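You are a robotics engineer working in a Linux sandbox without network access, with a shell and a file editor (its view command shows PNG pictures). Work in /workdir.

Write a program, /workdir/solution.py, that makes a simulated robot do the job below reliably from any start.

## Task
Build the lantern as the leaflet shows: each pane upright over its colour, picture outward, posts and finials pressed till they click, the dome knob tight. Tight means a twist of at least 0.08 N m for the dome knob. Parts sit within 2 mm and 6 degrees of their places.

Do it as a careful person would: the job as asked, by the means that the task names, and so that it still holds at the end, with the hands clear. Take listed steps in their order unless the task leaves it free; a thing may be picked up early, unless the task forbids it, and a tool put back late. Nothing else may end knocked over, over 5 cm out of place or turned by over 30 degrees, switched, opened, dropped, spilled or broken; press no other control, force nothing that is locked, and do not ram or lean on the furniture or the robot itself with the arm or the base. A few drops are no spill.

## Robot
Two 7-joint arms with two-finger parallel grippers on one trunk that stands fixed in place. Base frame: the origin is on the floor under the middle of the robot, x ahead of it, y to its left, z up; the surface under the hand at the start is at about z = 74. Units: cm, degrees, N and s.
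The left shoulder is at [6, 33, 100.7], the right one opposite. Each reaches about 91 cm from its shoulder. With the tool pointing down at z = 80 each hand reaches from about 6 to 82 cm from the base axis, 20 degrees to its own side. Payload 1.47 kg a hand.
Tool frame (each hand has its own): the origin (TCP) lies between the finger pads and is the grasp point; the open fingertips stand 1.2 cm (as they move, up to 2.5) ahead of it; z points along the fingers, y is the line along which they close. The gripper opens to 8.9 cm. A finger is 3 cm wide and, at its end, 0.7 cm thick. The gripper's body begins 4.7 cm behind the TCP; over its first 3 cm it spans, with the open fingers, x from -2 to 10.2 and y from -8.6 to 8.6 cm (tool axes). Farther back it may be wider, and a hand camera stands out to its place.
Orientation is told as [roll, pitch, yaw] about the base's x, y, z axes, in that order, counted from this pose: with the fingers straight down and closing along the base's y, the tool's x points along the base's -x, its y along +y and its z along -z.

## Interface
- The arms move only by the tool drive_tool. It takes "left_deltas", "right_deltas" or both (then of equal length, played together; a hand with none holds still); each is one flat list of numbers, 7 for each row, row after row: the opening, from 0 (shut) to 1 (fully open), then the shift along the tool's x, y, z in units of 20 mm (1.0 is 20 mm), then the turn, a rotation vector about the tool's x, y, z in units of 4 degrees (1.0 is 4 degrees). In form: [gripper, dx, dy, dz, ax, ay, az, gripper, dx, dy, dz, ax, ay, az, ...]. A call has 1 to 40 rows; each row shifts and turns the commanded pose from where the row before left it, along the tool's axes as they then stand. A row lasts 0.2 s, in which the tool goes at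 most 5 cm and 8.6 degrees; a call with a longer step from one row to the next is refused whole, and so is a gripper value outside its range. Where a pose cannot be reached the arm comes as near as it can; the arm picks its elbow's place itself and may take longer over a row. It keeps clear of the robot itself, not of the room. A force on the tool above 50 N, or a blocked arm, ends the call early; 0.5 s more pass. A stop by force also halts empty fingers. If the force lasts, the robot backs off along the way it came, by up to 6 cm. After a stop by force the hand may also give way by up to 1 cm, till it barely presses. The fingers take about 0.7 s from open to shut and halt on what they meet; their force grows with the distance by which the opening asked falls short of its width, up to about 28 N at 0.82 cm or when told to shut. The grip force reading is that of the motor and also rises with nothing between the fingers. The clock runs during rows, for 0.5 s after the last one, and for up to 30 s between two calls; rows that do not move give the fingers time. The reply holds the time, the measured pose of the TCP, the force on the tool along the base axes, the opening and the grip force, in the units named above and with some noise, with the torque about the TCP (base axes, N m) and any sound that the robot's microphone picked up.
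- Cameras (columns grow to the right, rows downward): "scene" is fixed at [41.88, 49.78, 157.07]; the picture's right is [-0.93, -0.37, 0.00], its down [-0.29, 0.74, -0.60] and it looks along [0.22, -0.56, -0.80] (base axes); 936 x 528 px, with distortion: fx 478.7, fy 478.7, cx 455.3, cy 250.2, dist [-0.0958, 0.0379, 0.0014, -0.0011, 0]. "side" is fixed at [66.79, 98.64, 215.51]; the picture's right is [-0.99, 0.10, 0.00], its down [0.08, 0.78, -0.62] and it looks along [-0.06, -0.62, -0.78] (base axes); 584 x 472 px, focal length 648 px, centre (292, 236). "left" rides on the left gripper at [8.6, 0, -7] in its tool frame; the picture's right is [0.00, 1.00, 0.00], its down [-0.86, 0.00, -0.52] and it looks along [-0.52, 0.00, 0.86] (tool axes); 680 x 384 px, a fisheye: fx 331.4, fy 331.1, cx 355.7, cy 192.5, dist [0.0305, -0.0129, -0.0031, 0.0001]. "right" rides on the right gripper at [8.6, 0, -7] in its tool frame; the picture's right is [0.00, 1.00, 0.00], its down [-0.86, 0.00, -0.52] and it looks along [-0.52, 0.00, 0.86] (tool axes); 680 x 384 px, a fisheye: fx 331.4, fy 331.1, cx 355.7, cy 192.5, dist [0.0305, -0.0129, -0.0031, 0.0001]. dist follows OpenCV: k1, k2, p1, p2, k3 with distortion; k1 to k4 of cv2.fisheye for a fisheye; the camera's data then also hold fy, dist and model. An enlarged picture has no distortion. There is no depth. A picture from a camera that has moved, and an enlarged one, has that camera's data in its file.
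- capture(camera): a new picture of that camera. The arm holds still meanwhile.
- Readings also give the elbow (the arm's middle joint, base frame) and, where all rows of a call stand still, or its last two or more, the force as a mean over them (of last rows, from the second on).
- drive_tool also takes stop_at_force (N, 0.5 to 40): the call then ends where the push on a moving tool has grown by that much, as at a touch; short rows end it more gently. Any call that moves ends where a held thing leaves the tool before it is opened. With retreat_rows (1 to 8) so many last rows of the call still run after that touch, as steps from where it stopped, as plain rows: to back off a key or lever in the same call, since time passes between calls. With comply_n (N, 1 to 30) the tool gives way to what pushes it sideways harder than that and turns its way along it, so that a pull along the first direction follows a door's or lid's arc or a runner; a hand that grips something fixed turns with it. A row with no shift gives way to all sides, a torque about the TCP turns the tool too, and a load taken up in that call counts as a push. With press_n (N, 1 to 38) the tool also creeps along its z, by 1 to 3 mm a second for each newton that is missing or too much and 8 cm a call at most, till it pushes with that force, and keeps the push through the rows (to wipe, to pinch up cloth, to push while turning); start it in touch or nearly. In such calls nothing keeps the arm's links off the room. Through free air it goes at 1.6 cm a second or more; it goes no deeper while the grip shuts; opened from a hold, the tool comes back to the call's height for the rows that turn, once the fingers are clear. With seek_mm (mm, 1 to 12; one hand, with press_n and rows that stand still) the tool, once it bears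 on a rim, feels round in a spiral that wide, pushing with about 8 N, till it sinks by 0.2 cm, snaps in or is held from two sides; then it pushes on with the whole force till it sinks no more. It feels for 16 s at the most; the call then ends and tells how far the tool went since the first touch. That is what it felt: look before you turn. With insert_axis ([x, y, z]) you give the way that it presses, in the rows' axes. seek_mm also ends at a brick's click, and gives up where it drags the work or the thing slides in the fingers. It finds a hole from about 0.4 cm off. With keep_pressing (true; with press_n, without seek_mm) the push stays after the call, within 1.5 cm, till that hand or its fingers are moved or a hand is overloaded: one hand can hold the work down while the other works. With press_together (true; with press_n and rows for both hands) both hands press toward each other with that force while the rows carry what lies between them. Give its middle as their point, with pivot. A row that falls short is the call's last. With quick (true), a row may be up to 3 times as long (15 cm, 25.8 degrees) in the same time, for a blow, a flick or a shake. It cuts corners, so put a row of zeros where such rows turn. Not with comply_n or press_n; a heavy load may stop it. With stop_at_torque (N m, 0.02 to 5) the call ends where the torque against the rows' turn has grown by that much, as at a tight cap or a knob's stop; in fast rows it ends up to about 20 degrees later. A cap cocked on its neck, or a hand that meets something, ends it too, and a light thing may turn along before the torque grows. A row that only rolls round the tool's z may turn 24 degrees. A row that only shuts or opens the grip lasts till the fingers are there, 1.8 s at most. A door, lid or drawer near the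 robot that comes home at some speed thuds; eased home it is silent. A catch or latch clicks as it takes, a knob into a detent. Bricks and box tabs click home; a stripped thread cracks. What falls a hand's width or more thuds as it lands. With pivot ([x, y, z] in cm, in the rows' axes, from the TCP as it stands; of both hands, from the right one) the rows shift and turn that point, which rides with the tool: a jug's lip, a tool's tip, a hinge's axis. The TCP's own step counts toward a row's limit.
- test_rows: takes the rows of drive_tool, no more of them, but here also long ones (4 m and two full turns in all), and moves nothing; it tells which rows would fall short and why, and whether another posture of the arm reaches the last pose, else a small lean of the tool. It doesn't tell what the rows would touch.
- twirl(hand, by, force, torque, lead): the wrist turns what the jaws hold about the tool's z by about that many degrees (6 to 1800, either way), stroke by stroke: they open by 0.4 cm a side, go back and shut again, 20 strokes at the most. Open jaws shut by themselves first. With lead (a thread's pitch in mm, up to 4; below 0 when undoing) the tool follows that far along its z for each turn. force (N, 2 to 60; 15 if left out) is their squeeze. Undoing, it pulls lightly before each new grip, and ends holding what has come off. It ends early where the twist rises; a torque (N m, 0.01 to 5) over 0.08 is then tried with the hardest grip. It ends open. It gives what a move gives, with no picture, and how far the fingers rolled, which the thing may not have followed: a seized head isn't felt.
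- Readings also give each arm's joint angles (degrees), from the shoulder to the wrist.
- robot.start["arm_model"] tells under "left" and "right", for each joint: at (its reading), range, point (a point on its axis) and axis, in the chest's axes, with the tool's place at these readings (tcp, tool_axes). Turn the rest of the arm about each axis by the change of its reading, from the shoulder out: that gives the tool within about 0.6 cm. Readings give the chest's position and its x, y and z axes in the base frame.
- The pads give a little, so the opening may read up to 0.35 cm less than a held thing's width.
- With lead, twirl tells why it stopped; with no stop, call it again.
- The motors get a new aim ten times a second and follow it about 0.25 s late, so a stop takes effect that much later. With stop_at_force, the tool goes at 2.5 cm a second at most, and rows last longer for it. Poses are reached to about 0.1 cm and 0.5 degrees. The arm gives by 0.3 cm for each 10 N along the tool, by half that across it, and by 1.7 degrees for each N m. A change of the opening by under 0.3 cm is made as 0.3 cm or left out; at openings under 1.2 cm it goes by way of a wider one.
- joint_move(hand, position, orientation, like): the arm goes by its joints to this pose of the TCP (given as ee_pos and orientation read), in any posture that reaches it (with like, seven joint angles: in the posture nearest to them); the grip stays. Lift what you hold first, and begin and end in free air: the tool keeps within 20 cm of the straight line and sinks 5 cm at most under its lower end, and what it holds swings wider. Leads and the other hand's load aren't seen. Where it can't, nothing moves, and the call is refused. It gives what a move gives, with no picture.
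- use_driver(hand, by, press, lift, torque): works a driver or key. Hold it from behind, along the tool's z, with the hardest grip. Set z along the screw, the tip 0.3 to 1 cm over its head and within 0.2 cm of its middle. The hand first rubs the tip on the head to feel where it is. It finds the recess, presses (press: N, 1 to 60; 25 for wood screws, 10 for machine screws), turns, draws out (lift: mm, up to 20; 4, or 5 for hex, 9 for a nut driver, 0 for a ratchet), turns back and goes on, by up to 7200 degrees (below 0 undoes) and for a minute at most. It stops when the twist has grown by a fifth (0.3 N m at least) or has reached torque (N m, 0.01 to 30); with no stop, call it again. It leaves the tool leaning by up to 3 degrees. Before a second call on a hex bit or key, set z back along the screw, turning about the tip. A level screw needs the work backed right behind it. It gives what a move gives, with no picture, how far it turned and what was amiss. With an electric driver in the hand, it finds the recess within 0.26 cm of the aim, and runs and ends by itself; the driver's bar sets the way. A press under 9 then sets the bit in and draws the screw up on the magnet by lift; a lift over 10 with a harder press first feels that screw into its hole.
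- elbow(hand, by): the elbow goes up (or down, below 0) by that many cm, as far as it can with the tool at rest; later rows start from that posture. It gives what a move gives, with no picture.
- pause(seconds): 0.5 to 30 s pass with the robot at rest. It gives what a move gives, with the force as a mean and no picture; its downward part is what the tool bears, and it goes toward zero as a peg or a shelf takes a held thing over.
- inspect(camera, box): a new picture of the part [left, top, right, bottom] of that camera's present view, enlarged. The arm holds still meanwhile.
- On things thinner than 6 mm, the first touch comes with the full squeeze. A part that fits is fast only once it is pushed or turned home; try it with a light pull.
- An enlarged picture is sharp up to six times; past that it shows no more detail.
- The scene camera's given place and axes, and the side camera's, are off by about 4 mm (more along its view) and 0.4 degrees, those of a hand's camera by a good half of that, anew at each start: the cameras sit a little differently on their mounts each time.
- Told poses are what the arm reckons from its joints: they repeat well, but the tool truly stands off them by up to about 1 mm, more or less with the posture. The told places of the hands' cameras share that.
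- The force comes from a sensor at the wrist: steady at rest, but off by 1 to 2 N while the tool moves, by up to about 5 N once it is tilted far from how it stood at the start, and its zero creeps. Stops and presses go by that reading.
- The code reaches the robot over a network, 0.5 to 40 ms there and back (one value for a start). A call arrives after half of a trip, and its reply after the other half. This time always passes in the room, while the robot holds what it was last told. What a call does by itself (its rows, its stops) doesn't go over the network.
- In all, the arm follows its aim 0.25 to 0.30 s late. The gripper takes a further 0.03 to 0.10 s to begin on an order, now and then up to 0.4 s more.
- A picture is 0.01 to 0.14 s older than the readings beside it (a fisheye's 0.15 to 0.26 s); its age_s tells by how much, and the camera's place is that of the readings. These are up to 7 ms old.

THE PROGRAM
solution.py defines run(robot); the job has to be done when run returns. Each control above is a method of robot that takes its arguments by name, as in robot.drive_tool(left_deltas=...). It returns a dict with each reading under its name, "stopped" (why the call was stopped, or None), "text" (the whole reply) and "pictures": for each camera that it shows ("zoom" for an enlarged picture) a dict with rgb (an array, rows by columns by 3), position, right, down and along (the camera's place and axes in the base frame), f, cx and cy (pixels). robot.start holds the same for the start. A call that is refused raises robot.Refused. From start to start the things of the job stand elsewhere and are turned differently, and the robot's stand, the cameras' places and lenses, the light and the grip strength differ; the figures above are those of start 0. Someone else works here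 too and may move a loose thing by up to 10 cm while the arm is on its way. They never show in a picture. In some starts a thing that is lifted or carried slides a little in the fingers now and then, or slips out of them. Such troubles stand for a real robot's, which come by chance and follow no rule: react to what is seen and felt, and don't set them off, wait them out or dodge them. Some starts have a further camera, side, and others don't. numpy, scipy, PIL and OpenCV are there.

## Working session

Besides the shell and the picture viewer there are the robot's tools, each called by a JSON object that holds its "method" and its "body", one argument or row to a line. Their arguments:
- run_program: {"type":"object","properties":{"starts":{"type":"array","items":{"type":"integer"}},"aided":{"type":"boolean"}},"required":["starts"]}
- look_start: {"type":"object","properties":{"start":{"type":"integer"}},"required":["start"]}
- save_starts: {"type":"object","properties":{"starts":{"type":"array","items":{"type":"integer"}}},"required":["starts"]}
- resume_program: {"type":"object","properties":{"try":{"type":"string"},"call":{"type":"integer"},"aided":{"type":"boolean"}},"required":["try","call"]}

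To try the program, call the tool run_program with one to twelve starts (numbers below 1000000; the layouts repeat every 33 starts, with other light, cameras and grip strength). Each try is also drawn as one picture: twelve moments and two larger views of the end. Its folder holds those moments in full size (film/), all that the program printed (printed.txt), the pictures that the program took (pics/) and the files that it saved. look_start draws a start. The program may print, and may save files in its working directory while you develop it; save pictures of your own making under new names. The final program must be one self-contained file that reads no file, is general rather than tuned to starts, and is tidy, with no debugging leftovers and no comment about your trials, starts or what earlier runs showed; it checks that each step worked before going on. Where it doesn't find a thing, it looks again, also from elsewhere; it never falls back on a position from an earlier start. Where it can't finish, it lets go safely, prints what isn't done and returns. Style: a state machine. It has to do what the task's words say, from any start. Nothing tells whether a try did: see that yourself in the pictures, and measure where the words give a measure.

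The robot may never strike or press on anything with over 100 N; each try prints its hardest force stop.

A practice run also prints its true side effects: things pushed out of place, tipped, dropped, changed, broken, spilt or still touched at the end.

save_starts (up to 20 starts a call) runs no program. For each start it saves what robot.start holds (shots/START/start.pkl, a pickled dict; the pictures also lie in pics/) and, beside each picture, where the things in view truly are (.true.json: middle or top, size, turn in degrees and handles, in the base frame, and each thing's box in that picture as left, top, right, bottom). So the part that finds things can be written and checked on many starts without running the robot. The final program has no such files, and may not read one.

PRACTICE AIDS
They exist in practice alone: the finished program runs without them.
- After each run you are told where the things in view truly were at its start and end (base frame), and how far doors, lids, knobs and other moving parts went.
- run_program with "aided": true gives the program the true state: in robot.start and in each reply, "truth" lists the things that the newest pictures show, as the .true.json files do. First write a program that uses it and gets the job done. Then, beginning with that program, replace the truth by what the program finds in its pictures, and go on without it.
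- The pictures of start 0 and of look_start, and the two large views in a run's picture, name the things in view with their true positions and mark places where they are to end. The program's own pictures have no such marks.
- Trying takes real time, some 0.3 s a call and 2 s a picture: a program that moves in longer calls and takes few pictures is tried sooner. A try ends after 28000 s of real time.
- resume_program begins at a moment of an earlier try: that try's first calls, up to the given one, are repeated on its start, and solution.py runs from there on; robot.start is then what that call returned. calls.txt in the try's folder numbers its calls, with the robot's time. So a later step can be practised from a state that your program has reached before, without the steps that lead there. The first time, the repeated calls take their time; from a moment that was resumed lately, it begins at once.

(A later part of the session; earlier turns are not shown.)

```bash
cd /workdir/dev; wc -l src/*.py; cat src/00_head.py src/10_arm.py
```

```text
   174 src/00_head.py
   280 src/10_arm.py
   139 src/20_view.py
   193 src/30_shapes.py
   106 src/40_fit.py
   196 src/45_search.py
   322 src/50_bench.py
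   177 src/60_pilot.py
   332 src/65_plan.py
   362 src/70_builder.py
  2281 total
"""Builds the festival lantern as its leaflet shows.

The job is a state machine (see Builder.run): survey the table, set the tea light, press in the
posts, slide in the panes, put on the roof, press on the finials, screw on the knob, check, park.
Every part is found by fitting a model of it to pictures of the hand cameras, is looked at again
just before it is gripped, is measured in the fingers before it is joined, and is checked after.
Units are cm, degrees and N. A pose is a 4 x 4 matrix in the robot's base frame.
"""
import contextlib
import itertools
from dataclasses import dataclass, replace
from enum import Enum, auto

import cv2
import numpy as np
from scipy.spatial.transform import Rotation

X, Y, Z = np.eye(3)
NO_BOXES = np.zeros((0, 4, 4))


class Trouble(Exception):
    """A step did not go as planned; the state machine looks again and retries."""


# ---------------------------------------------------------------------------------------------
# Geometry
# ---------------------------------------------------------------------------------------------

def unit(v):
    v = np.asarray(v, float)
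    return v / (np.linalg.norm(v, axis=-1, keepdims=True) + 1e-12)


def norm(v):
    return float(np.linalg.norm(v))


def spin(vector):
    """Rotation matrix of a rotation vector in degrees."""
    return cv2.Rodrigues(np.radians(np.asarray(vector, float)))[0]


def spin_of(matrix):
    """Rotation vector, in degrees, of a rotation matrix."""
    return Rotation.from_matrix(matrix).as_rotvec(degrees=True)


def angle(a, b):
    return float(np.degrees(np.arctan2(norm(np.cross(a, b)), np.dot(a, b))))


def arc(a, b):
    """Rotation vector of the shortest turn from direction a to direction b."""
    return unit(np.cross(a, b)) * angle(a, b)


def heading(v):
    return float(np.degrees(np.arctan2(v[1], v[0])))


def level(degrees):
    """The horizontal unit vector with this heading."""
    return np.array([np.cos(np.radians(degrees)), np.sin(np.radians(degrees)), 0.0])


def wrap(degrees, period=360.0):
    return (degrees + period / 2) % period - period / 2


def frame(rotation=np.eye(3), position=(0, 0, 0)):
    pose = np.eye(4)
    pose[:3, :3], pose[:3, 3] = rotation, position
    return pose


def axes(y, z):
    """Rotation with this z axis and with its y axis as near y as can be."""
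    z = unit(z)
    x = unit(np.cross(y, z))
    return np.column_stack([x, np.cross(z, x), z])


def rigid(pose):
    """The pose without the rounding errors that would otherwise build up in it."""
    return frame(axes(pose[:3, 1], pose[:3, 2]), pose[:3, 3])


def inv(pose):
    return frame(pose[:3, :3].T, -pose[:3, :3].T @ pose[:3, 3])


def apply(pose, points):
    return np.asarray(points, float) @ pose[:3, :3].T + pose[:3, 3]


def moved(pose, shift):
    return frame(pose[:3, :3], pose[:3, 3] + shift)


def backed(pose, distance):
    """The pose drawn back along its own z axis."""
    return moved(pose, -distance * pose[:3, 2])


def nudged(pose, change):
    """The pose shifted by change[:3] and turned by change[3:], both in its own axes."""
    return pose @ frame(spin(change[3:]), change[:3])


def flat(v):
    return np.array([v[0], v[1], 0.0])


def gap(a, b):
    """Horizontal distance between two poses."""
    return norm(a[:2, 3] - b[:2, 3])


def ramp(value, off, on):
    return np.clip((value - off) / (on - off), 0, 1)


def box(low, high):
    """A box is the matrix that takes the cube from -1 to 1 onto it; a pose times a box is a box."""
    low, high = np.array(low, float), np.array(high, float)
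    return frame(np.diag(np.abs(high - low) / 2), (low + high) / 2)


def column(half_x, half_y, bottom, top):
    return box((-half_x, -half_y, bottom), (half_x, half_y, top))


def grown(boxes, margin):
    sizes = np.linalg.norm(boxes[:, :3, :3], axis=1, keepdims=True)
    boxes = boxes.copy()
    boxes[:, :3, :3] *= np.maximum(sizes + margin, 0.01) / sizes
    return boxes


def swept(poses, boxes):
    """The boxes at each of the poses."""
    return (np.array(poses)[:, None] @ boxes).reshape(-1, 4, 4)


def heights(boxes):
    """The heights of the lowest and the highest corner of the boxes."""
    middles, halves = boxes[:, 2, 3], np.abs(boxes[:, 2, :3]).sum(1)
    return float((middles - halves).min()), float((middles + halves).max())


def clearance(first, second):
    """The least gap between two sets of boxes, by their separating axes, up to 3 cm."""
    a, b = first[:, :3], second[:, :3]
    between = a[:, None, :, 3] - b[None, :, :, 3]
    spans = np.abs(a[:, None, :, :3]).sum(-1) + np.abs(b[None, :, :, :3]).sum(-1)
    i, j = np.nonzero((np.abs(between) < spans + 3.0).all(-1))
    a, b = a[i, :, :3].swapaxes(1, 2), b[j, :, :3].swapaxes(1, 2)
    crossed = np.cross(a[:, :, None], b[:, None]).reshape(-1, 9, 3)
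    directions = unit(np.concatenate([a, b, crossed + 1e-6 * a[:, :1]], 1))
    extents = np.abs(directions @ np.concatenate([a, b], 1).swapaxes(1, 2)).sum(-1)
    gaps = np.abs(directions @ between[i, j][..., None])[..., 0] - extents
    return float(gaps.max(-1).min(initial=3.0))


def hidden(eye, points, boxes, inside=True):
    """Which of the points lie behind one of the boxes, or inside one."""
    into = np.linalg.inv(boxes)
    start = (into[:, :3, :3] @ eye + into[:, :3, 3])[:, None]
    way = (points - eye) @ into[:, :3, :3].swapaxes(1, 2) + 1e-9
    one, other = (-1 - start) / way, (1 - start) / way
    enter, leave = np.minimum(one, other).max(-1), np.maximum(one, other).min(-1)
    return ((enter < leave) & (enter > 0) & ((enter if inside else leave) < 1)).any(0)


# ---------------------------------------------------------------------------------------------
# The arms
# ---------------------------------------------------------------------------------------------

TOOL_DOWN = np.diag([-1.0, 1.0, -1.0])
FULL_OPENING = 8.9
GIVE = 0.01  # cm that a feeling hand moves aside for each N that pushes it sideways
LENS = frame(np.column_stack([Y, [-0.8558, 0, -0.5173], [-0.5173, 0, 0.8558]]), (8.57, 0, -7.1))


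def aimed(turn, lean=0.0):
    """A rotation of the tool, pointing down. Below 0 it leans to the side of its camera."""
    return spin(Z * turn) @ spin(Y * lean) @ TOOL_DOWN


def fingertip(opening):
    """How far ahead of the TCP the fingertips stand."""
    return float(np.sqrt(5.5 ** 2 - (opening / 2 - 0.9) ** 2) - 3.0)


def gripper(opening):
    """The gripper as boxes in the tool frame. The first SEEN_BOXES show in its camera's pictures."""
    tip, half = fingertip(opening), opening / 2
    finger = [(1.5, 0.0, 0.7, -3.9, 0.0), (0.75, 0.7, 1.35, -3.9, -0.8),
              (1.3, 0.2, 2.6, -5.8, -3.7), (1.3, 2.0, 5.2, -10.5, -5.3)]
    boxes = [box((-x, side * (half + inner), tip + back), (x, side * (half + outer), tip + front))
             for x, inner, outer, back, front in finger for side in (-1, 1)]
    boxes += [column(2.6, 5.2, -8.0, -4.7), column(3.75, 5.2, -19.0, -8.0),
              column(5.0, 5.0, -30.0, -19.0), box((-5.5, -1.6, -12.2), (-3.2, 1.6, -7.8)),
              box((7.3, -2.2, -10.2), (11.1, 2.2, -6.2)), box((3.7, -1.0, -13.0), (8.0, 1.0, -9.0))]
    return np.array(boxes)


SEEN_BOXES = 9


class Chain:
    """Kinematics of one arm, from the model that the robot gives."""

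    def __init__(self, model, chest):
        self.at = np.array(model["at"])
        self.range = np.array(model["range"])
        self.points = apply(chest, model["point"])
        self.axes = unit(np.array(model["axis"]) @ chest[:3, :3].T)
        tool = np.array(model["tool_axes"]).T
        self.tool = chest @ frame(axes(tool[:, 1], tool[:, 2]), model["tcp"])
        shoulder, elbow, wrist = self.points[[0, 3, 5]]
        self.shoulder = shoulder
        self.roll_sense = np.sign(self.axes[6] @ self.tool[:3, 2])
        self.length = norm(elbow - shoulder) + norm(wrist - elbow)
        local = apply(inv(self.tool), wrist)
        self.wrist_back, self.wrist_aside = -local[2], norm(local[:2])

    def forward(self, joints):
        """The tool's pose, and a point and the direction of every joint's axis."""
        pose, points, directions = np.eye(4), [], []
        for point, axis, change in zip(self.points, self.axes, joints - self.at):
            points.append(apply(pose, point))
            directions.append(pose[:3, :3] @ axis)
            rotation = spin(axis * change)
            pose = pose @ frame(rotation, point - rotation @ point)
        return pose @ self.tool, np.array(points), np.array(directions)

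    def solve(self, goal, joints):
        """The joint angles next to the given ones that reach the goal, or None."""
        for _ in range(25):
            pose, points, directions = self.forward(joints)
            error = np.r_[(goal[:3, 3] - pose[:3, 3]) / 25,
                          np.radians(spin_of(goal[:3, :3] @ pose[:3, :3].T))]
            if norm(error) < 0.004:
                return joints
            jacobian = np.vstack([np.cross(directions, pose[:3, 3] - points).T / 25, directions.T])
            step = jacobian.T @ np.linalg.solve(jacobian @ jacobian.T + 0.002 * np.eye(6), error)
            joints = joints + np.degrees(step) / max(1.0, np.abs(step).max() / 0.3)
        return None

    def follow(self, poses, joints):
        """The joint angles at the end of these poses, as far as they can be foreseen, or None."""
        for pose in poses[::-4][::-1]:
            joints = self.solve(pose, joints)
            if joints is None:
                break
        return joints

    def within_reach(self, pose):
        """The pose, drawn toward the shoulder if the arm is too short for it."""
        inward = unit(flat(self.shoulder - pose[:3, 3]))
        for _ in range(8):
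            pose = moved(pose, inward * max(0.0, 1.5 - self.slack(pose)))
        return pose

    def slack(self, pose):
        """How many cm the arm has to spare in length with the tool at this pose."""
        back = pose[:3, 3] - self.wrist_back * pose[:3, 2] - self.shoulder
        along = back @ pose[:3, 2]
        across = norm(back - along * pose[:3, 2]) - self.wrist_aside
        return self.length - float(np.hypot(along, across))

    def effort(self, *poses):
        """How awkward these poses are: with the arm stretched or folded, or the wrist near the
        end of its roll or bent back."""
        slack = min(self.slack(pose) for pose in poses)
        if slack < 1.5:
            return np.inf
        elbow = apply(inv(poses[0]), self.shoulder * (1, 1.35, 1.2)) + Z * self.wrist_back
        return (ramp(slack, 6, 1.5) - 0.02 * slack + 4 * ramp(slack, 30, 44)
                + 1.5 * ramp(abs(heading(elbow)), 45, 0) + 8 * ramp(angle(elbow, -Z), 95, 160))


def blend(start, goal, extra_roll=0.0, shift=4.0, turn=7.5):
    """Poses from start to goal in even steps: a straight line, the shortest tilt, and a roll."""
    tilt = arc(start[:3, 2], goal[:3, 2])
    roll = spin_of((spin(tilt) @ start[:3, :3]).T @ goal[:3, :3])[2] + extra_roll
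    way = goal[:3, 3] - start[:3, 3]
    count = max(1, int(np.ceil(max(norm(way) / shift, np.hypot(norm(tilt), roll) / turn) - 1e-6)))
    return [frame(spin(tilt * k) @ start[:3, :3] @ spin(Z * roll * k), start[:3, 3] + way * k)
            for k in np.arange(1, count + 1) / count]


def thinned(poses, count):
    """At most so many of the poses, evenly spread and with the last."""
    return poses[::-1 - len(poses) // count][::-1]


def leeway(pose):
    """The pose, after a roll to each side that an arm at the end of its range cannot make."""
    return [nudged(pose, (0, 0, 0, 0, 0, roll)) for roll in (-6, 6, 0)]


class Link:
    """The calls to the robot, with the newest readings and a count of the clicks heard."""

    def __init__(self, robot):
        self.robot = robot
        self.readings = dict(robot.start)
        self.clicks = 0

    def call(self, name, **arguments):
        try:
            reply = getattr(self.robot, name)(**arguments)
        except self.robot.Refused as refusal:
            raise Trouble(f"{name} was refused: {refusal}") from None
        if "t" in reply:
            self.readings = reply
        self.clicks += any(sound in str(reply.get("heard")) for sound in ("snap", "click"))
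        return reply


class Hand:
    """One arm with its gripper and camera, and the part that it holds."""

    def __init__(self, link, name):
        self.link, self.name = link, name
        self.side = 1 if name == "left" else -1
        start = link.readings
        chest = frame(np.array(start["chest axes"]).T, start["chest position"])
        self.chain = Chain(link.robot.start["arm_model"][name], chest)
        self.camera = link.call("capture", camera=name)["pictures"][name]
        self.mount, self.gain = np.eye(4), np.ones(3)
        self.opening = self.width
        self.part, self.hold, self.held_width = None, None, 0.0
        self.zero = np.zeros(3)
        self.parked = False

    def reading(self, key):
        return self.link.readings[f"{self.name}_{key}"]

    @property
    def pose(self):
        turn = Rotation.from_euler("xyz", self.reading("orientation"), degrees=True).as_matrix()
        return frame(turn @ TOOL_DOWN, self.reading("ee_pos"))

    @property
    def joints(self):
        return np.array(self.reading("joint angles"))

    @property
    def width(self):
        return self.reading("finger_gap")

    @property
    def body(self):
        """The boxes of the gripper, as wide as it is told to be, in the tool frame."""
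        return gripper(self.width if self.part else self.opening)

    @property
    def load(self):
        """The boxes of the part that it holds, in the tool frame."""
        return self.hold @ self.part.shape.boxes if self.part else NO_BOXES

    @property
    def force(self):
        """The force on the tool since it was last tared."""
        mean = self.link.readings.get(f"{self.name}_mean force", self.reading("force"))
        return np.array(mean) - self.zero

    def tare(self):
        self.zero = self.zero + self.force

    def rows(self, poses):
        """The argument of drive_tool or test_rows that leads through these poses."""
        values = []
        for before, after in zip(poses, poses[1:]):
            step = inv(before) @ after
            values += [min(self.opening / FULL_OPENING, 1.0), *(step[:3, 3] / 2),
                       *(spin_of(step[:3, :3]) / 4)]
        return {f"{self.name}_deltas": [round(float(value), 6) for value in values]}

    def can_follow(self, poses):
        """Asks the robot whether the arm can go through these poses from where it is."""
        with contextlib.suppress(Trouble):
            reply = self.link.call("test_rows", **self.rows([self.pose, *poses]))
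            return "fall short" not in reply["text"]
        return False

    def drive(self, poses, rest=2, **options):
        """Goes through the poses and rests for some rows. Tells why it stopped early, if it did."""
        poses = [self.pose, *poses]
        poses += poses[-1:] * rest
        for first in range(0, len(poses) - 1, 40):
            reply = self.link.call("drive_tool", **self.rows(poses[first:first + 41]), **options)
            if self.part:
                self.part.pose = self.pose @ self.hold
                if self.width < self.held_width / 2:
                    part, self.part = self.part, None
                    raise Trouble(f"the {part.shape.name} slipped out of the fingers")
            if reply["stopped"]:
                return reply["stopped"]
        return None

    def swing(self, goal, joints):
        """Goes to the goal by the joints, in the posture nearest to the given one."""
        turn = Rotation.from_matrix(goal[:3, :3] @ TOOL_DOWN).as_euler("xyz", degrees=True)
        self.link.call("joint_move", hand=self.name, position=goal[:3, 3].tolist(),
                       orientation=turn.tolist(), like=joints)

    def shift(self, way, step=2.0, **options):
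        return self.drive(blend(self.pose, moved(self.pose, way), shift=step), **options)

    def grip(self, opening):
        self.opening = opening
        self.drive([], rest=4)

    def let_go(self, opening, distance):
        """Opens the fingers and backs off along them."""
        self.part = None
        self.grip(min(opening, FULL_OPENING))
        self.drive(blend(self.pose, backed(self.pose, distance), shift=1.2), rest=4)

    def settle(self, goal, tolerance=0.04):
        """Makes a short move in free air, and corrects what error is left of it."""
        for _ in range(4):
            error = inv(goal) @ self.pose
            if norm(error[:3, 3]) < tolerance and norm(spin_of(error[:3, :3])) < 7 * tolerance:
                return
            self.drive(blend(self.pose, goal, shift=1.0, turn=3.0), rest=3)
        if norm(goal[:3, 3] - self.pose[:3, 3]) > tolerance + 0.2:
            raise Trouble(f"the {self.name} hand falls short of its goal")

    def feel_down(self, depth, limit, step=0.12):
        """Goes down step by step, giving way to the sides, till it is so deep, pushes with the
        limit or hears a click. Tells how much of the depth is left."""
        floor, clicks = self.pose[2, 3] - depth, self.link.clicks
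        for _ in range(60):
            left, push = self.pose[2, 3] - floor, max(self.force[2], 0.0)
            if left < 0.04 or push > limit or self.link.clicks > clicks:
                break
            down = min(step, left + 0.02) + min(0.012 * push, 0.02 * (limit - push))
            guard = {"stop_at_force": limit + 2} if step > 0.25 else {}
            if self.shift(GIVE * flat(self.force) - Z * down, step=0.5, **guard) and not guard:
                break
        return self.pose[2, 3] - floor

    def ease(self):
        """Backs off upward till the tool no longer pushes."""
        for _ in range(6):
            if self.force[2] < 1.0:
                return
            self.shift(GIVE * flat(self.force) + Z * (0.04 * self.force[2] + 0.02))
```

```bash
cd /workdir/dev; cat src/65_plan.py
```

```text
# ---------------------------------------------------------------------------------------------
# Choosing how to grip a part and where to put it
# ---------------------------------------------------------------------------------------------

APPROACH = 6.0  # how far back from its grip a hand looks at a part
HOVER = 3.5  # how far over the lantern a part is first measured in the fingers
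STANDING_LEAN = 69  # the lean of the tool that sets a part on its foot


@dataclass
class Handling:
    """How a kind of part is gripped and joined."""

    waist: float  # the height on the part at which the pads hold it
    floor: float  # the height on the part down to which the fingertips may go
    turns: range  # the headings that the tool may have on it
    enter: float  # its height over its seat when it meets the lantern
    proof: float  # its height over its seat when it has surely gone in
    rest: float  # its height over its seat when it is let go
    fastened: bool = False  # whether it is pressed or screwed home after that


HANDLING = {
    TEA_LIGHT.name: Handling(1.7, 0.75, ANY_TURN, 1.0, 0.65, 0.4),
    POST.name: Handling(8.2, 6.3, range(0, 360, 90), 0.9, 0.45, 0.1, True),
    PANE.name: Handling(8.2, 6.3, range(90, 360, 180), 10.0, 9.2, 0.0),
    ROOF.name: Handling(4.3, 3.35, ANY_TURN, 0.8, 0.35, 0.0),
    FINIAL.name: Handling(1.2, 0.3, ANY_TURN, 0.8, 0.45, 0.2, True),
    KNOB.name: Handling(1.4, 0.6, ANY_TURN, 1.0, 0.75, 0.6, True),
}


@dataclass
class Grasp:
    """A way to hold a part: its pose in the tool frame, and the fingers' gap on it and around it."""

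    hold: np.ndarray
    width: float
    opening: float
    cost: float
    flush: bool = False  # whether the fingertips have to be right on the ground


class Aim(Enum):
    JOIN = auto()
    SET_DOWN = auto()
    OFFER = auto()


@dataclass
class Job:
    """One part to be taken to a goal by one hand: to a seat, to a place on the mat or in a rack,
    or to where the other hand takes it over."""

    hand: Hand
    part: Thing
    grasp: Grasp
    aim: Aim
    goal: np.ndarray
    seat: np.ndarray
    way: list = ()  # the poses that lead the empty hand to the part

    @property
    def heights(self):
        """How high over its goal the part is at the end, and when it arrives."""
        how = HANDLING[self.part.shape.name]
        return {Aim.JOIN: (how.rest, how.enter + HOVER), Aim.SET_DOWN: (0.0, HOVER + 1.0),
                Aim.OFFER: (0.0, 0.0)}[self.aim]

    def tool(self, height):
        """The tool's pose with the part so high over its goal."""
        return moved(self.goal, Z * height) @ inv(self.grasp.hold)


def hold_at(rotation, waist, contact):
    """The hold in which the tool has this rotation on the part, whose waist is at the contact."""
    return frame(rotation.T, contact) @ turned(0, -Z * waist)


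def top_grasps(shape, leans=(0, -10, 10, -20, 20, -30, 30, -40, 40)):
    """Grasps from above on an upright part."""
    how = HANDLING[shape.name]
    for turn, lean, offset in itertools.product(how.turns, leans, (0.0, 0.7)):
        cos, sin, _ = level(abs(lean))
        depth = (how.waist - how.floor - (1.5 - offset) * sin) / cos
        if depth > 0.4 and (lean or not offset):
            contact = (-np.sign(lean) * offset, 0, fingertip(shape.width) - depth)
            yield Grasp(hold_at(aimed(turn, lean), how.waist, contact), shape.width,
                        shape.width + 1.6, 0.12 * abs(lean) + 0.5 * (lean > 0) + offset)


def pressing_grasps(shape):
    """Ways to set the shut fingertips on a part's top."""
    for turn, lean in itertools.product(ANY_TURN, (0, -10, 10, -20, 20, -30, 30)):
        contact = (-np.sign(lean) * 1.0, 0.35, fingertip(0.0))
        yield Grasp(hold_at(aimed(turn, lean), heights(shape.boxes)[1], contact), 0.0, 0.0,
                    0.2 * abs(lean))


def side_grasps(shape, standing):
    """Grasps on a round part that lies with its x axis down; if standing, those that can set it
    on its foot."""
    deepest = shape.width / 2 - 0.12
    depths = [depth for depth in (deepest, 0.55, 0.35, 0.2) if depth > 0.3 or not standing]
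    slants, offsets = ((0, 10, 20), (-0.6,)) if standing else ((0, -15, 15, -30, 30), (0, -1, 1))
    for roll, slant, offset, depth, play in itertools.product((0, -10, 10, -20, 20), slants, offsets,
                                                              depths, (1.4, 0.7)):
        cost = 0.05 * (abs(roll) + abs(slant)) + 0.5 * abs(offset) + 1.2 / depth - 0.7 * play
        across = aimed(180 + roll, 90 - slant)
        grasps = [(across, HANDLING[shape.name].waist, shape.width, cost)]
        if not standing:
            length = shape.profile[-1][0]
            grasps += [(across @ spin(Z * 180), *grasps[0][1:])]
            grasps += [(across @ spin(Z * turn), length / 2, length, cost + 1.5)
                       for turn in (90, -90) if not slant]
        for rotation, waist, width, cost in grasps:
            yield Grasp(hold_at(rotation, waist, (offset, 0, fingertip(width) - depth)),
                        width, width + play, cost)


def flank_grasp(turn, lean, waist, width, beyond, cost):
    """A grasp across a part's axis, with a corner of the fingertips so far beyond that axis."""
    cos, sin, _ = level(lean).round(6)
    depth = (beyond - 0.8 * abs(cos)) / abs(sin)
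    contact = (0.7 * np.sign(cos * sin), 0, fingertip(width) - depth)
    return Grasp(hold_at(aimed(turn, lean), waist, contact), width, min(width + 1.6, FULL_OPENING),
                 cost, 0 < beyond < 0.1)


def fallen_post_grasps():
    for turn, side, lean, waist, beyond in itertools.product(
            SIDES.values(), (1, -1), range(50, 131, 20), (8.0, 6.5, 5.0), (0.65, 0.35)):
        cost = 3.0 + 0.02 * abs(lean - 70) + 0.3 * (8.0 - waist) + 2 * (0.65 - beyond)
        yield flank_grasp(turn, side * lean, waist, POST.width, beyond, cost)


def fallen_pane_grasps():
    """Grasps from edge to edge, and by the faces at a side edge or at the lower one."""
    for turn, lean, waist, beyond in itertools.product((0, 180), (90, -90), (4.95, 3.0, 6.9),
                                                       (0.9, 0.4, 0.05)):
        yield flank_grasp(turn, lean, waist, 8.5, beyond, 4.0 + 0.5 * abs(waist - 4.95) - beyond)
    for turn, side, lean, waist in itertools.product((90, 270), (1, -1), (70, 90, 110), (3.5, 2.0)):
        yield flank_grasp(turn, side * lean, waist, PANE.width, -1.5, 2.0 + 0.02 * abs(lean - 90))
    for grasp in top_grasps(PANE):
        yield replace(grasp, hold=grasp.hold @ FLIPS[2], cost=grasp.cost + 2.0)


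def grasps_of(part):
    """The ways to grip a part as it stands or lies."""
    if part.shape.profile and part.lies:
        return list(side_grasps(part.shape, False))
    more = {POST: fallen_post_grasps, PANE: fallen_pane_grasps}.get(part.shape)
    return [*top_grasps(part.shape), *(more() if more and part.fallen else ())]


class Planner:
    """Finds grasps and goals that the arms reach and that leave the gripper room."""

    def __init__(self, pilot, bench):
        self.pilot, self.bench = pilot, bench
        self.doubt = 0.0
        self.dice = np.random.default_rng(0)

    def effort(self, hand, tool, rise):
        """How awkward it is to work at this pose. After failures, doubt varies the choice."""
        return (hand.chain.effort(tool, backed(tool, APPROACH), moved(tool, Z * rise))
                + 0.4 * hand.parked + self.doubt * self.dice.random())

    def lift(self, part):
        """How far a part has to be lifted to come free."""
        if self.pilot.holder:
            return 0.0
        others = boxes_of(self.bench.known(part))
        return next((rise for rise in np.arange(1.5, 16, 0.5)
                     if clearance(turned(0, Z * rise) @ part.boxes, others) > 0.6), 1.5)

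    def has_room(self, grasp, tool, rise, obstacles, supports, margin):
        """Whether the open gripper can come and go, and the shut one rise, at this pose."""
        opened, shut = gripper(grasp.opening), gripper(grasp.width)
        if clearance(tool @ np.concatenate([opened, shut]), supports) < 0.08:
            return False
        boxes = [swept([backed(tool, back) for back in np.linspace(0, APPROACH, 4)], opened),
                 swept([moved(tool, Z * up) for up in np.linspace(0, rise, 3)], shut)]
        return clearance(np.concatenate(boxes), obstacles) > margin

    def grips(self, part, grasps, margin, things=None):
        """The hands and grasps with which the part is or can be gripped, the best first."""
        bench, holder, lift = self.bench, self.pilot.holder, self.lift(part)
        supports = [bench.table, bench.mat] + [bench.host] * (part.seat is not None)
        obstacles, supports = boxes_of(things or bench.known(part, *supports)), boxes_of(supports)
        if holder:
            yield holder, Grasp(holder.hold, holder.width, min(holder.width + 1.4, FULL_OPENING), 0.0)
            obstacles = np.concatenate([obstacles, holder.pose @ holder.body])
        tools = [part.pose @ inv(grasp.hold) for grasp in grasps]
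        options = [(grasp.cost + self.effort(hand, tool, lift), hand, grasp, tool)
                   for hand in self.pilot.hands if hand is not holder
                   for grasp, tool in zip(grasps, tools)]
        for hand, grasp, tool in easiest(options):
            if self.has_room(grasp, tool, lift, obstacles, supports, margin):
                yield hand, grasp

    def placings(self, hand, part, grasp, aim, goals, margin):
        """Jobs for those of the goals, each a cost, a pose and a seat, that the hand can get to."""
        bench, options = self.bench, []
        supports = [bench.table, bench.mat] + [bench.host] * (aim is Aim.JOIN)
        obstacles, supports = boxes_of(bench.known(part, *supports)), boxes_of(supports)
        for cost, goal, seat in goals:
            job = Job(hand, part, grasp, aim, goal, seat)
            low, high = job.heights
            options.append((cost + self.effort(hand, job.tool(low), high - low), job, low, high))
        for job, low, high in easiest(options):
            if self.has_room(grasp, job.tool(low), high - low, obstacles, supports, margin):
                yield job

    def rehearse(self, job):
        """Finds ways for the job, and asks the robot whether the arm can go them."""
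        hand, part, grasp, pilot = job.hand, job.part, job.grasp, self.pilot
        pilot.park(pilot.other(hand))
        grip, (low, high) = part.pose @ inv(grasp.hold), job.heights
        ways = [([], hand.joints)] if hand.part else pilot.routes(
            hand, hand.pose, hand.joints, backed(grip, APPROACH), gripper(grasp.opening), NO_BOXES,
            self.bench.known(), pilot.in_the_way(hand))
        for job.way, joints in ways:
            onward = pilot.routes(hand, moved(grip, Z * self.lift(part)), joints, job.tool(high),
                                  gripper(grasp.width), grasp.hold @ part.shape.boxes,
                                  self.bench.known(part))
            for way, _ in itertools.islice(onward, 3):
                poses = thinned(job.way, 16) + leeway(grip)
                if not pilot.other(hand).part:
                    poses += thinned(way, 16) + leeway(job.tool(low))
                if hand.can_follow(poses):
                    return True
        return False

    def plan(self, part, aim, grasps, goals, patience=None):
        """The best job that takes the part to one of goals(hand, grasp), or None. A part that is
        held changes hands only to be built in."""
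        grasps = [] if self.pilot.holder and aim is not Aim.JOIN else list(grasps)
        for margin in (0.8, 0.25):
            for hand, grasp in itertools.islice(self.grips(part, grasps, margin), patience):
                jobs = self.placings(hand, part, grasp, aim, goals(hand, grasp), margin)
                for job in itertools.islice(jobs, 2):
                    if self.rehearse(job):
                        return job
        return None

    def joining(self, part):
        """A job that builds the part in, best so that both cameras see it well, from two sides."""
        def goals(hand, grasp):
            for seat in seats:
                pose = self.bench.seat_pose(seat)
                over = moved(pose, Z * (HANDLING[part.shape.name].enter + 1.2))
                eye = apply(over @ inv(grasp.hold), LENS[:3, 3])
                alike = abs(unit(flat(eye - pose[:3, 3])) @ unit((26, 40 * hand.side, 0)))
                yield alike + 3 * hidden(eye, over[None, :3, 3], blockers)[0], pose, seat

        if part.shape.profile and part.lies and not self.pilot.holder:
            return None
        blockers = self.bench.blockers(part)
        for seats in self.bench.free_seats(part):
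            job = self.plan(part, Aim.JOIN, grasps_of(part), goals)
            if job:
                return job
        return None

    def standing_up(self, part):
        """A job that sets a round part that lies on its foot, with the tool nearly level."""
        def goals(hand, grasp):
            handy = hand.chain.shoulder + (44, -7 * hand.side, 0)
            for turn in (90, 105, 120, 135):
                rotation = aimed(turn * hand.side, STANDING_LEAN) @ grasp.hold[:3, :3]
                yield from ((0.1 * norm(flat(spot - handy)) + 0.04 * abs(turn - 105),
                             resting(part.shape, rotation, spot), None)
                            for spot in spots if angle(rotation[:, 2], Z) < 26)

        if not (part.shape.profile and (part.lies or self.pilot.holder)):
            return None
        spots = self.bench.free_spots(part)
        return self.plan(part, Aim.SET_DOWN, side_grasps(part.shape, True), goals, 8)

    def offering(self, part):
        """A job that holds a fallen part out for the other hand to take it from above. That should
        be the hand that is nearer to the lantern."""
        def goals(hand, grasp):
            taker, body = self.pilot.other(hand), inv(grasp.hold) @ gripper(grasp.width)
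            takes = [inv(take.hold) for take in top_grasps(part.shape, [0]) if hand is giver
                     and clearance(inv(take.hold) @ gripper(take.opening), body) > 0.8]
            for middle, tilt, turn in itertools.product(middles if takes else (), (0, 25, 50), ANY_TURN):
                rotation = spin(X * tilt * hand.side) @ spin(Z * turn)
                pose = frame(rotation, middle - rotation @ part.shape.middle)
                pointing = flat(rotation @ grasp.hold[2, :3])
                if not is_at(part, pose, 4.0, 30):
                    yield (min(self.effort(taker, pose @ take, 0.0) for take in takes) + 0.02 * tilt
                           + 0.05 * angle(pointing, Y * taker.side) + 0.1 * middle[2]), pose, None

        bench = self.bench
        if not (part.fallen or self.pilot.holder):
            return None
        room, obstacles = box((-6, -6, -8), (6, 6, 6))[None], boxes_of(bench.known(part))
        middles = [middle for middle in np.array(list(itertools.product((38, 45), (-7, 0, 7), (13, 17, 22))))
                   + Z * bench.mat_top if clearance(turned(0, middle) @ room, obstacles) > 0]
        seat = bench.seat_pose(bench.free_seats(part)[-1][0])[:3, 3]
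        for giver in sorted(self.pilot.hands, key=lambda hand: -norm(hand.chain.shoulder - seat)):
            job = self.plan(part, Aim.OFFER, grasps_of(part), goals)
            if job:
                return job
        return None

    def moving(self, part):
        """A job that takes a part to where both hands reach it and have room."""
        bench, shape = self.bench, part.shape
        obstacles = boxes_of(bench.known(part))
        poses = [resting(shape, spin(Z * turn) @ settled(part.pose), spot)
                 for spot in bench.free_spots(part) for turn in range(0, 360, 60)
                 if shape is not PANE or abs(part.pose[2, 0]) > 0.7]
        poses = [pose for pose in poses if clearance(pose @ shape.boxes, obstacles) > 1.0]
        goals = [(0.1 * norm(flat(pose[:3, 3] - (46, -8, 0))), pose, None) for pose in poses]
        if shape is PANE:
            goals += [(0.1 * pose[0, 3] - 10, pose, None) for pose in bench.slots(part)]
        goals = [goal for goal in goals if self.pilot.holder or gap(goal[1], part.pose) > 3]
        return self.plan(part, Aim.SET_DOWN, grasps_of(part), lambda hand, grasp: goals, 8)

    def hemmed_in(self, part):
        """Whether the finished lantern would leave no good grip on this part."""
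        bench = self.bench
        things = [bench.finished, *bench.known(part, bench.roof, *bench.posts, *bench.panes.values())]
        if clearance(part.boxes, grown(bench.finished.boxes, 6.0)) > 0:
            return False
        grasps = [grasp for grasp in grasps_of(part) if grasp.cost < 3.0]
        return next(self.grips(part, grasps, 1.2, things), None) is None
```

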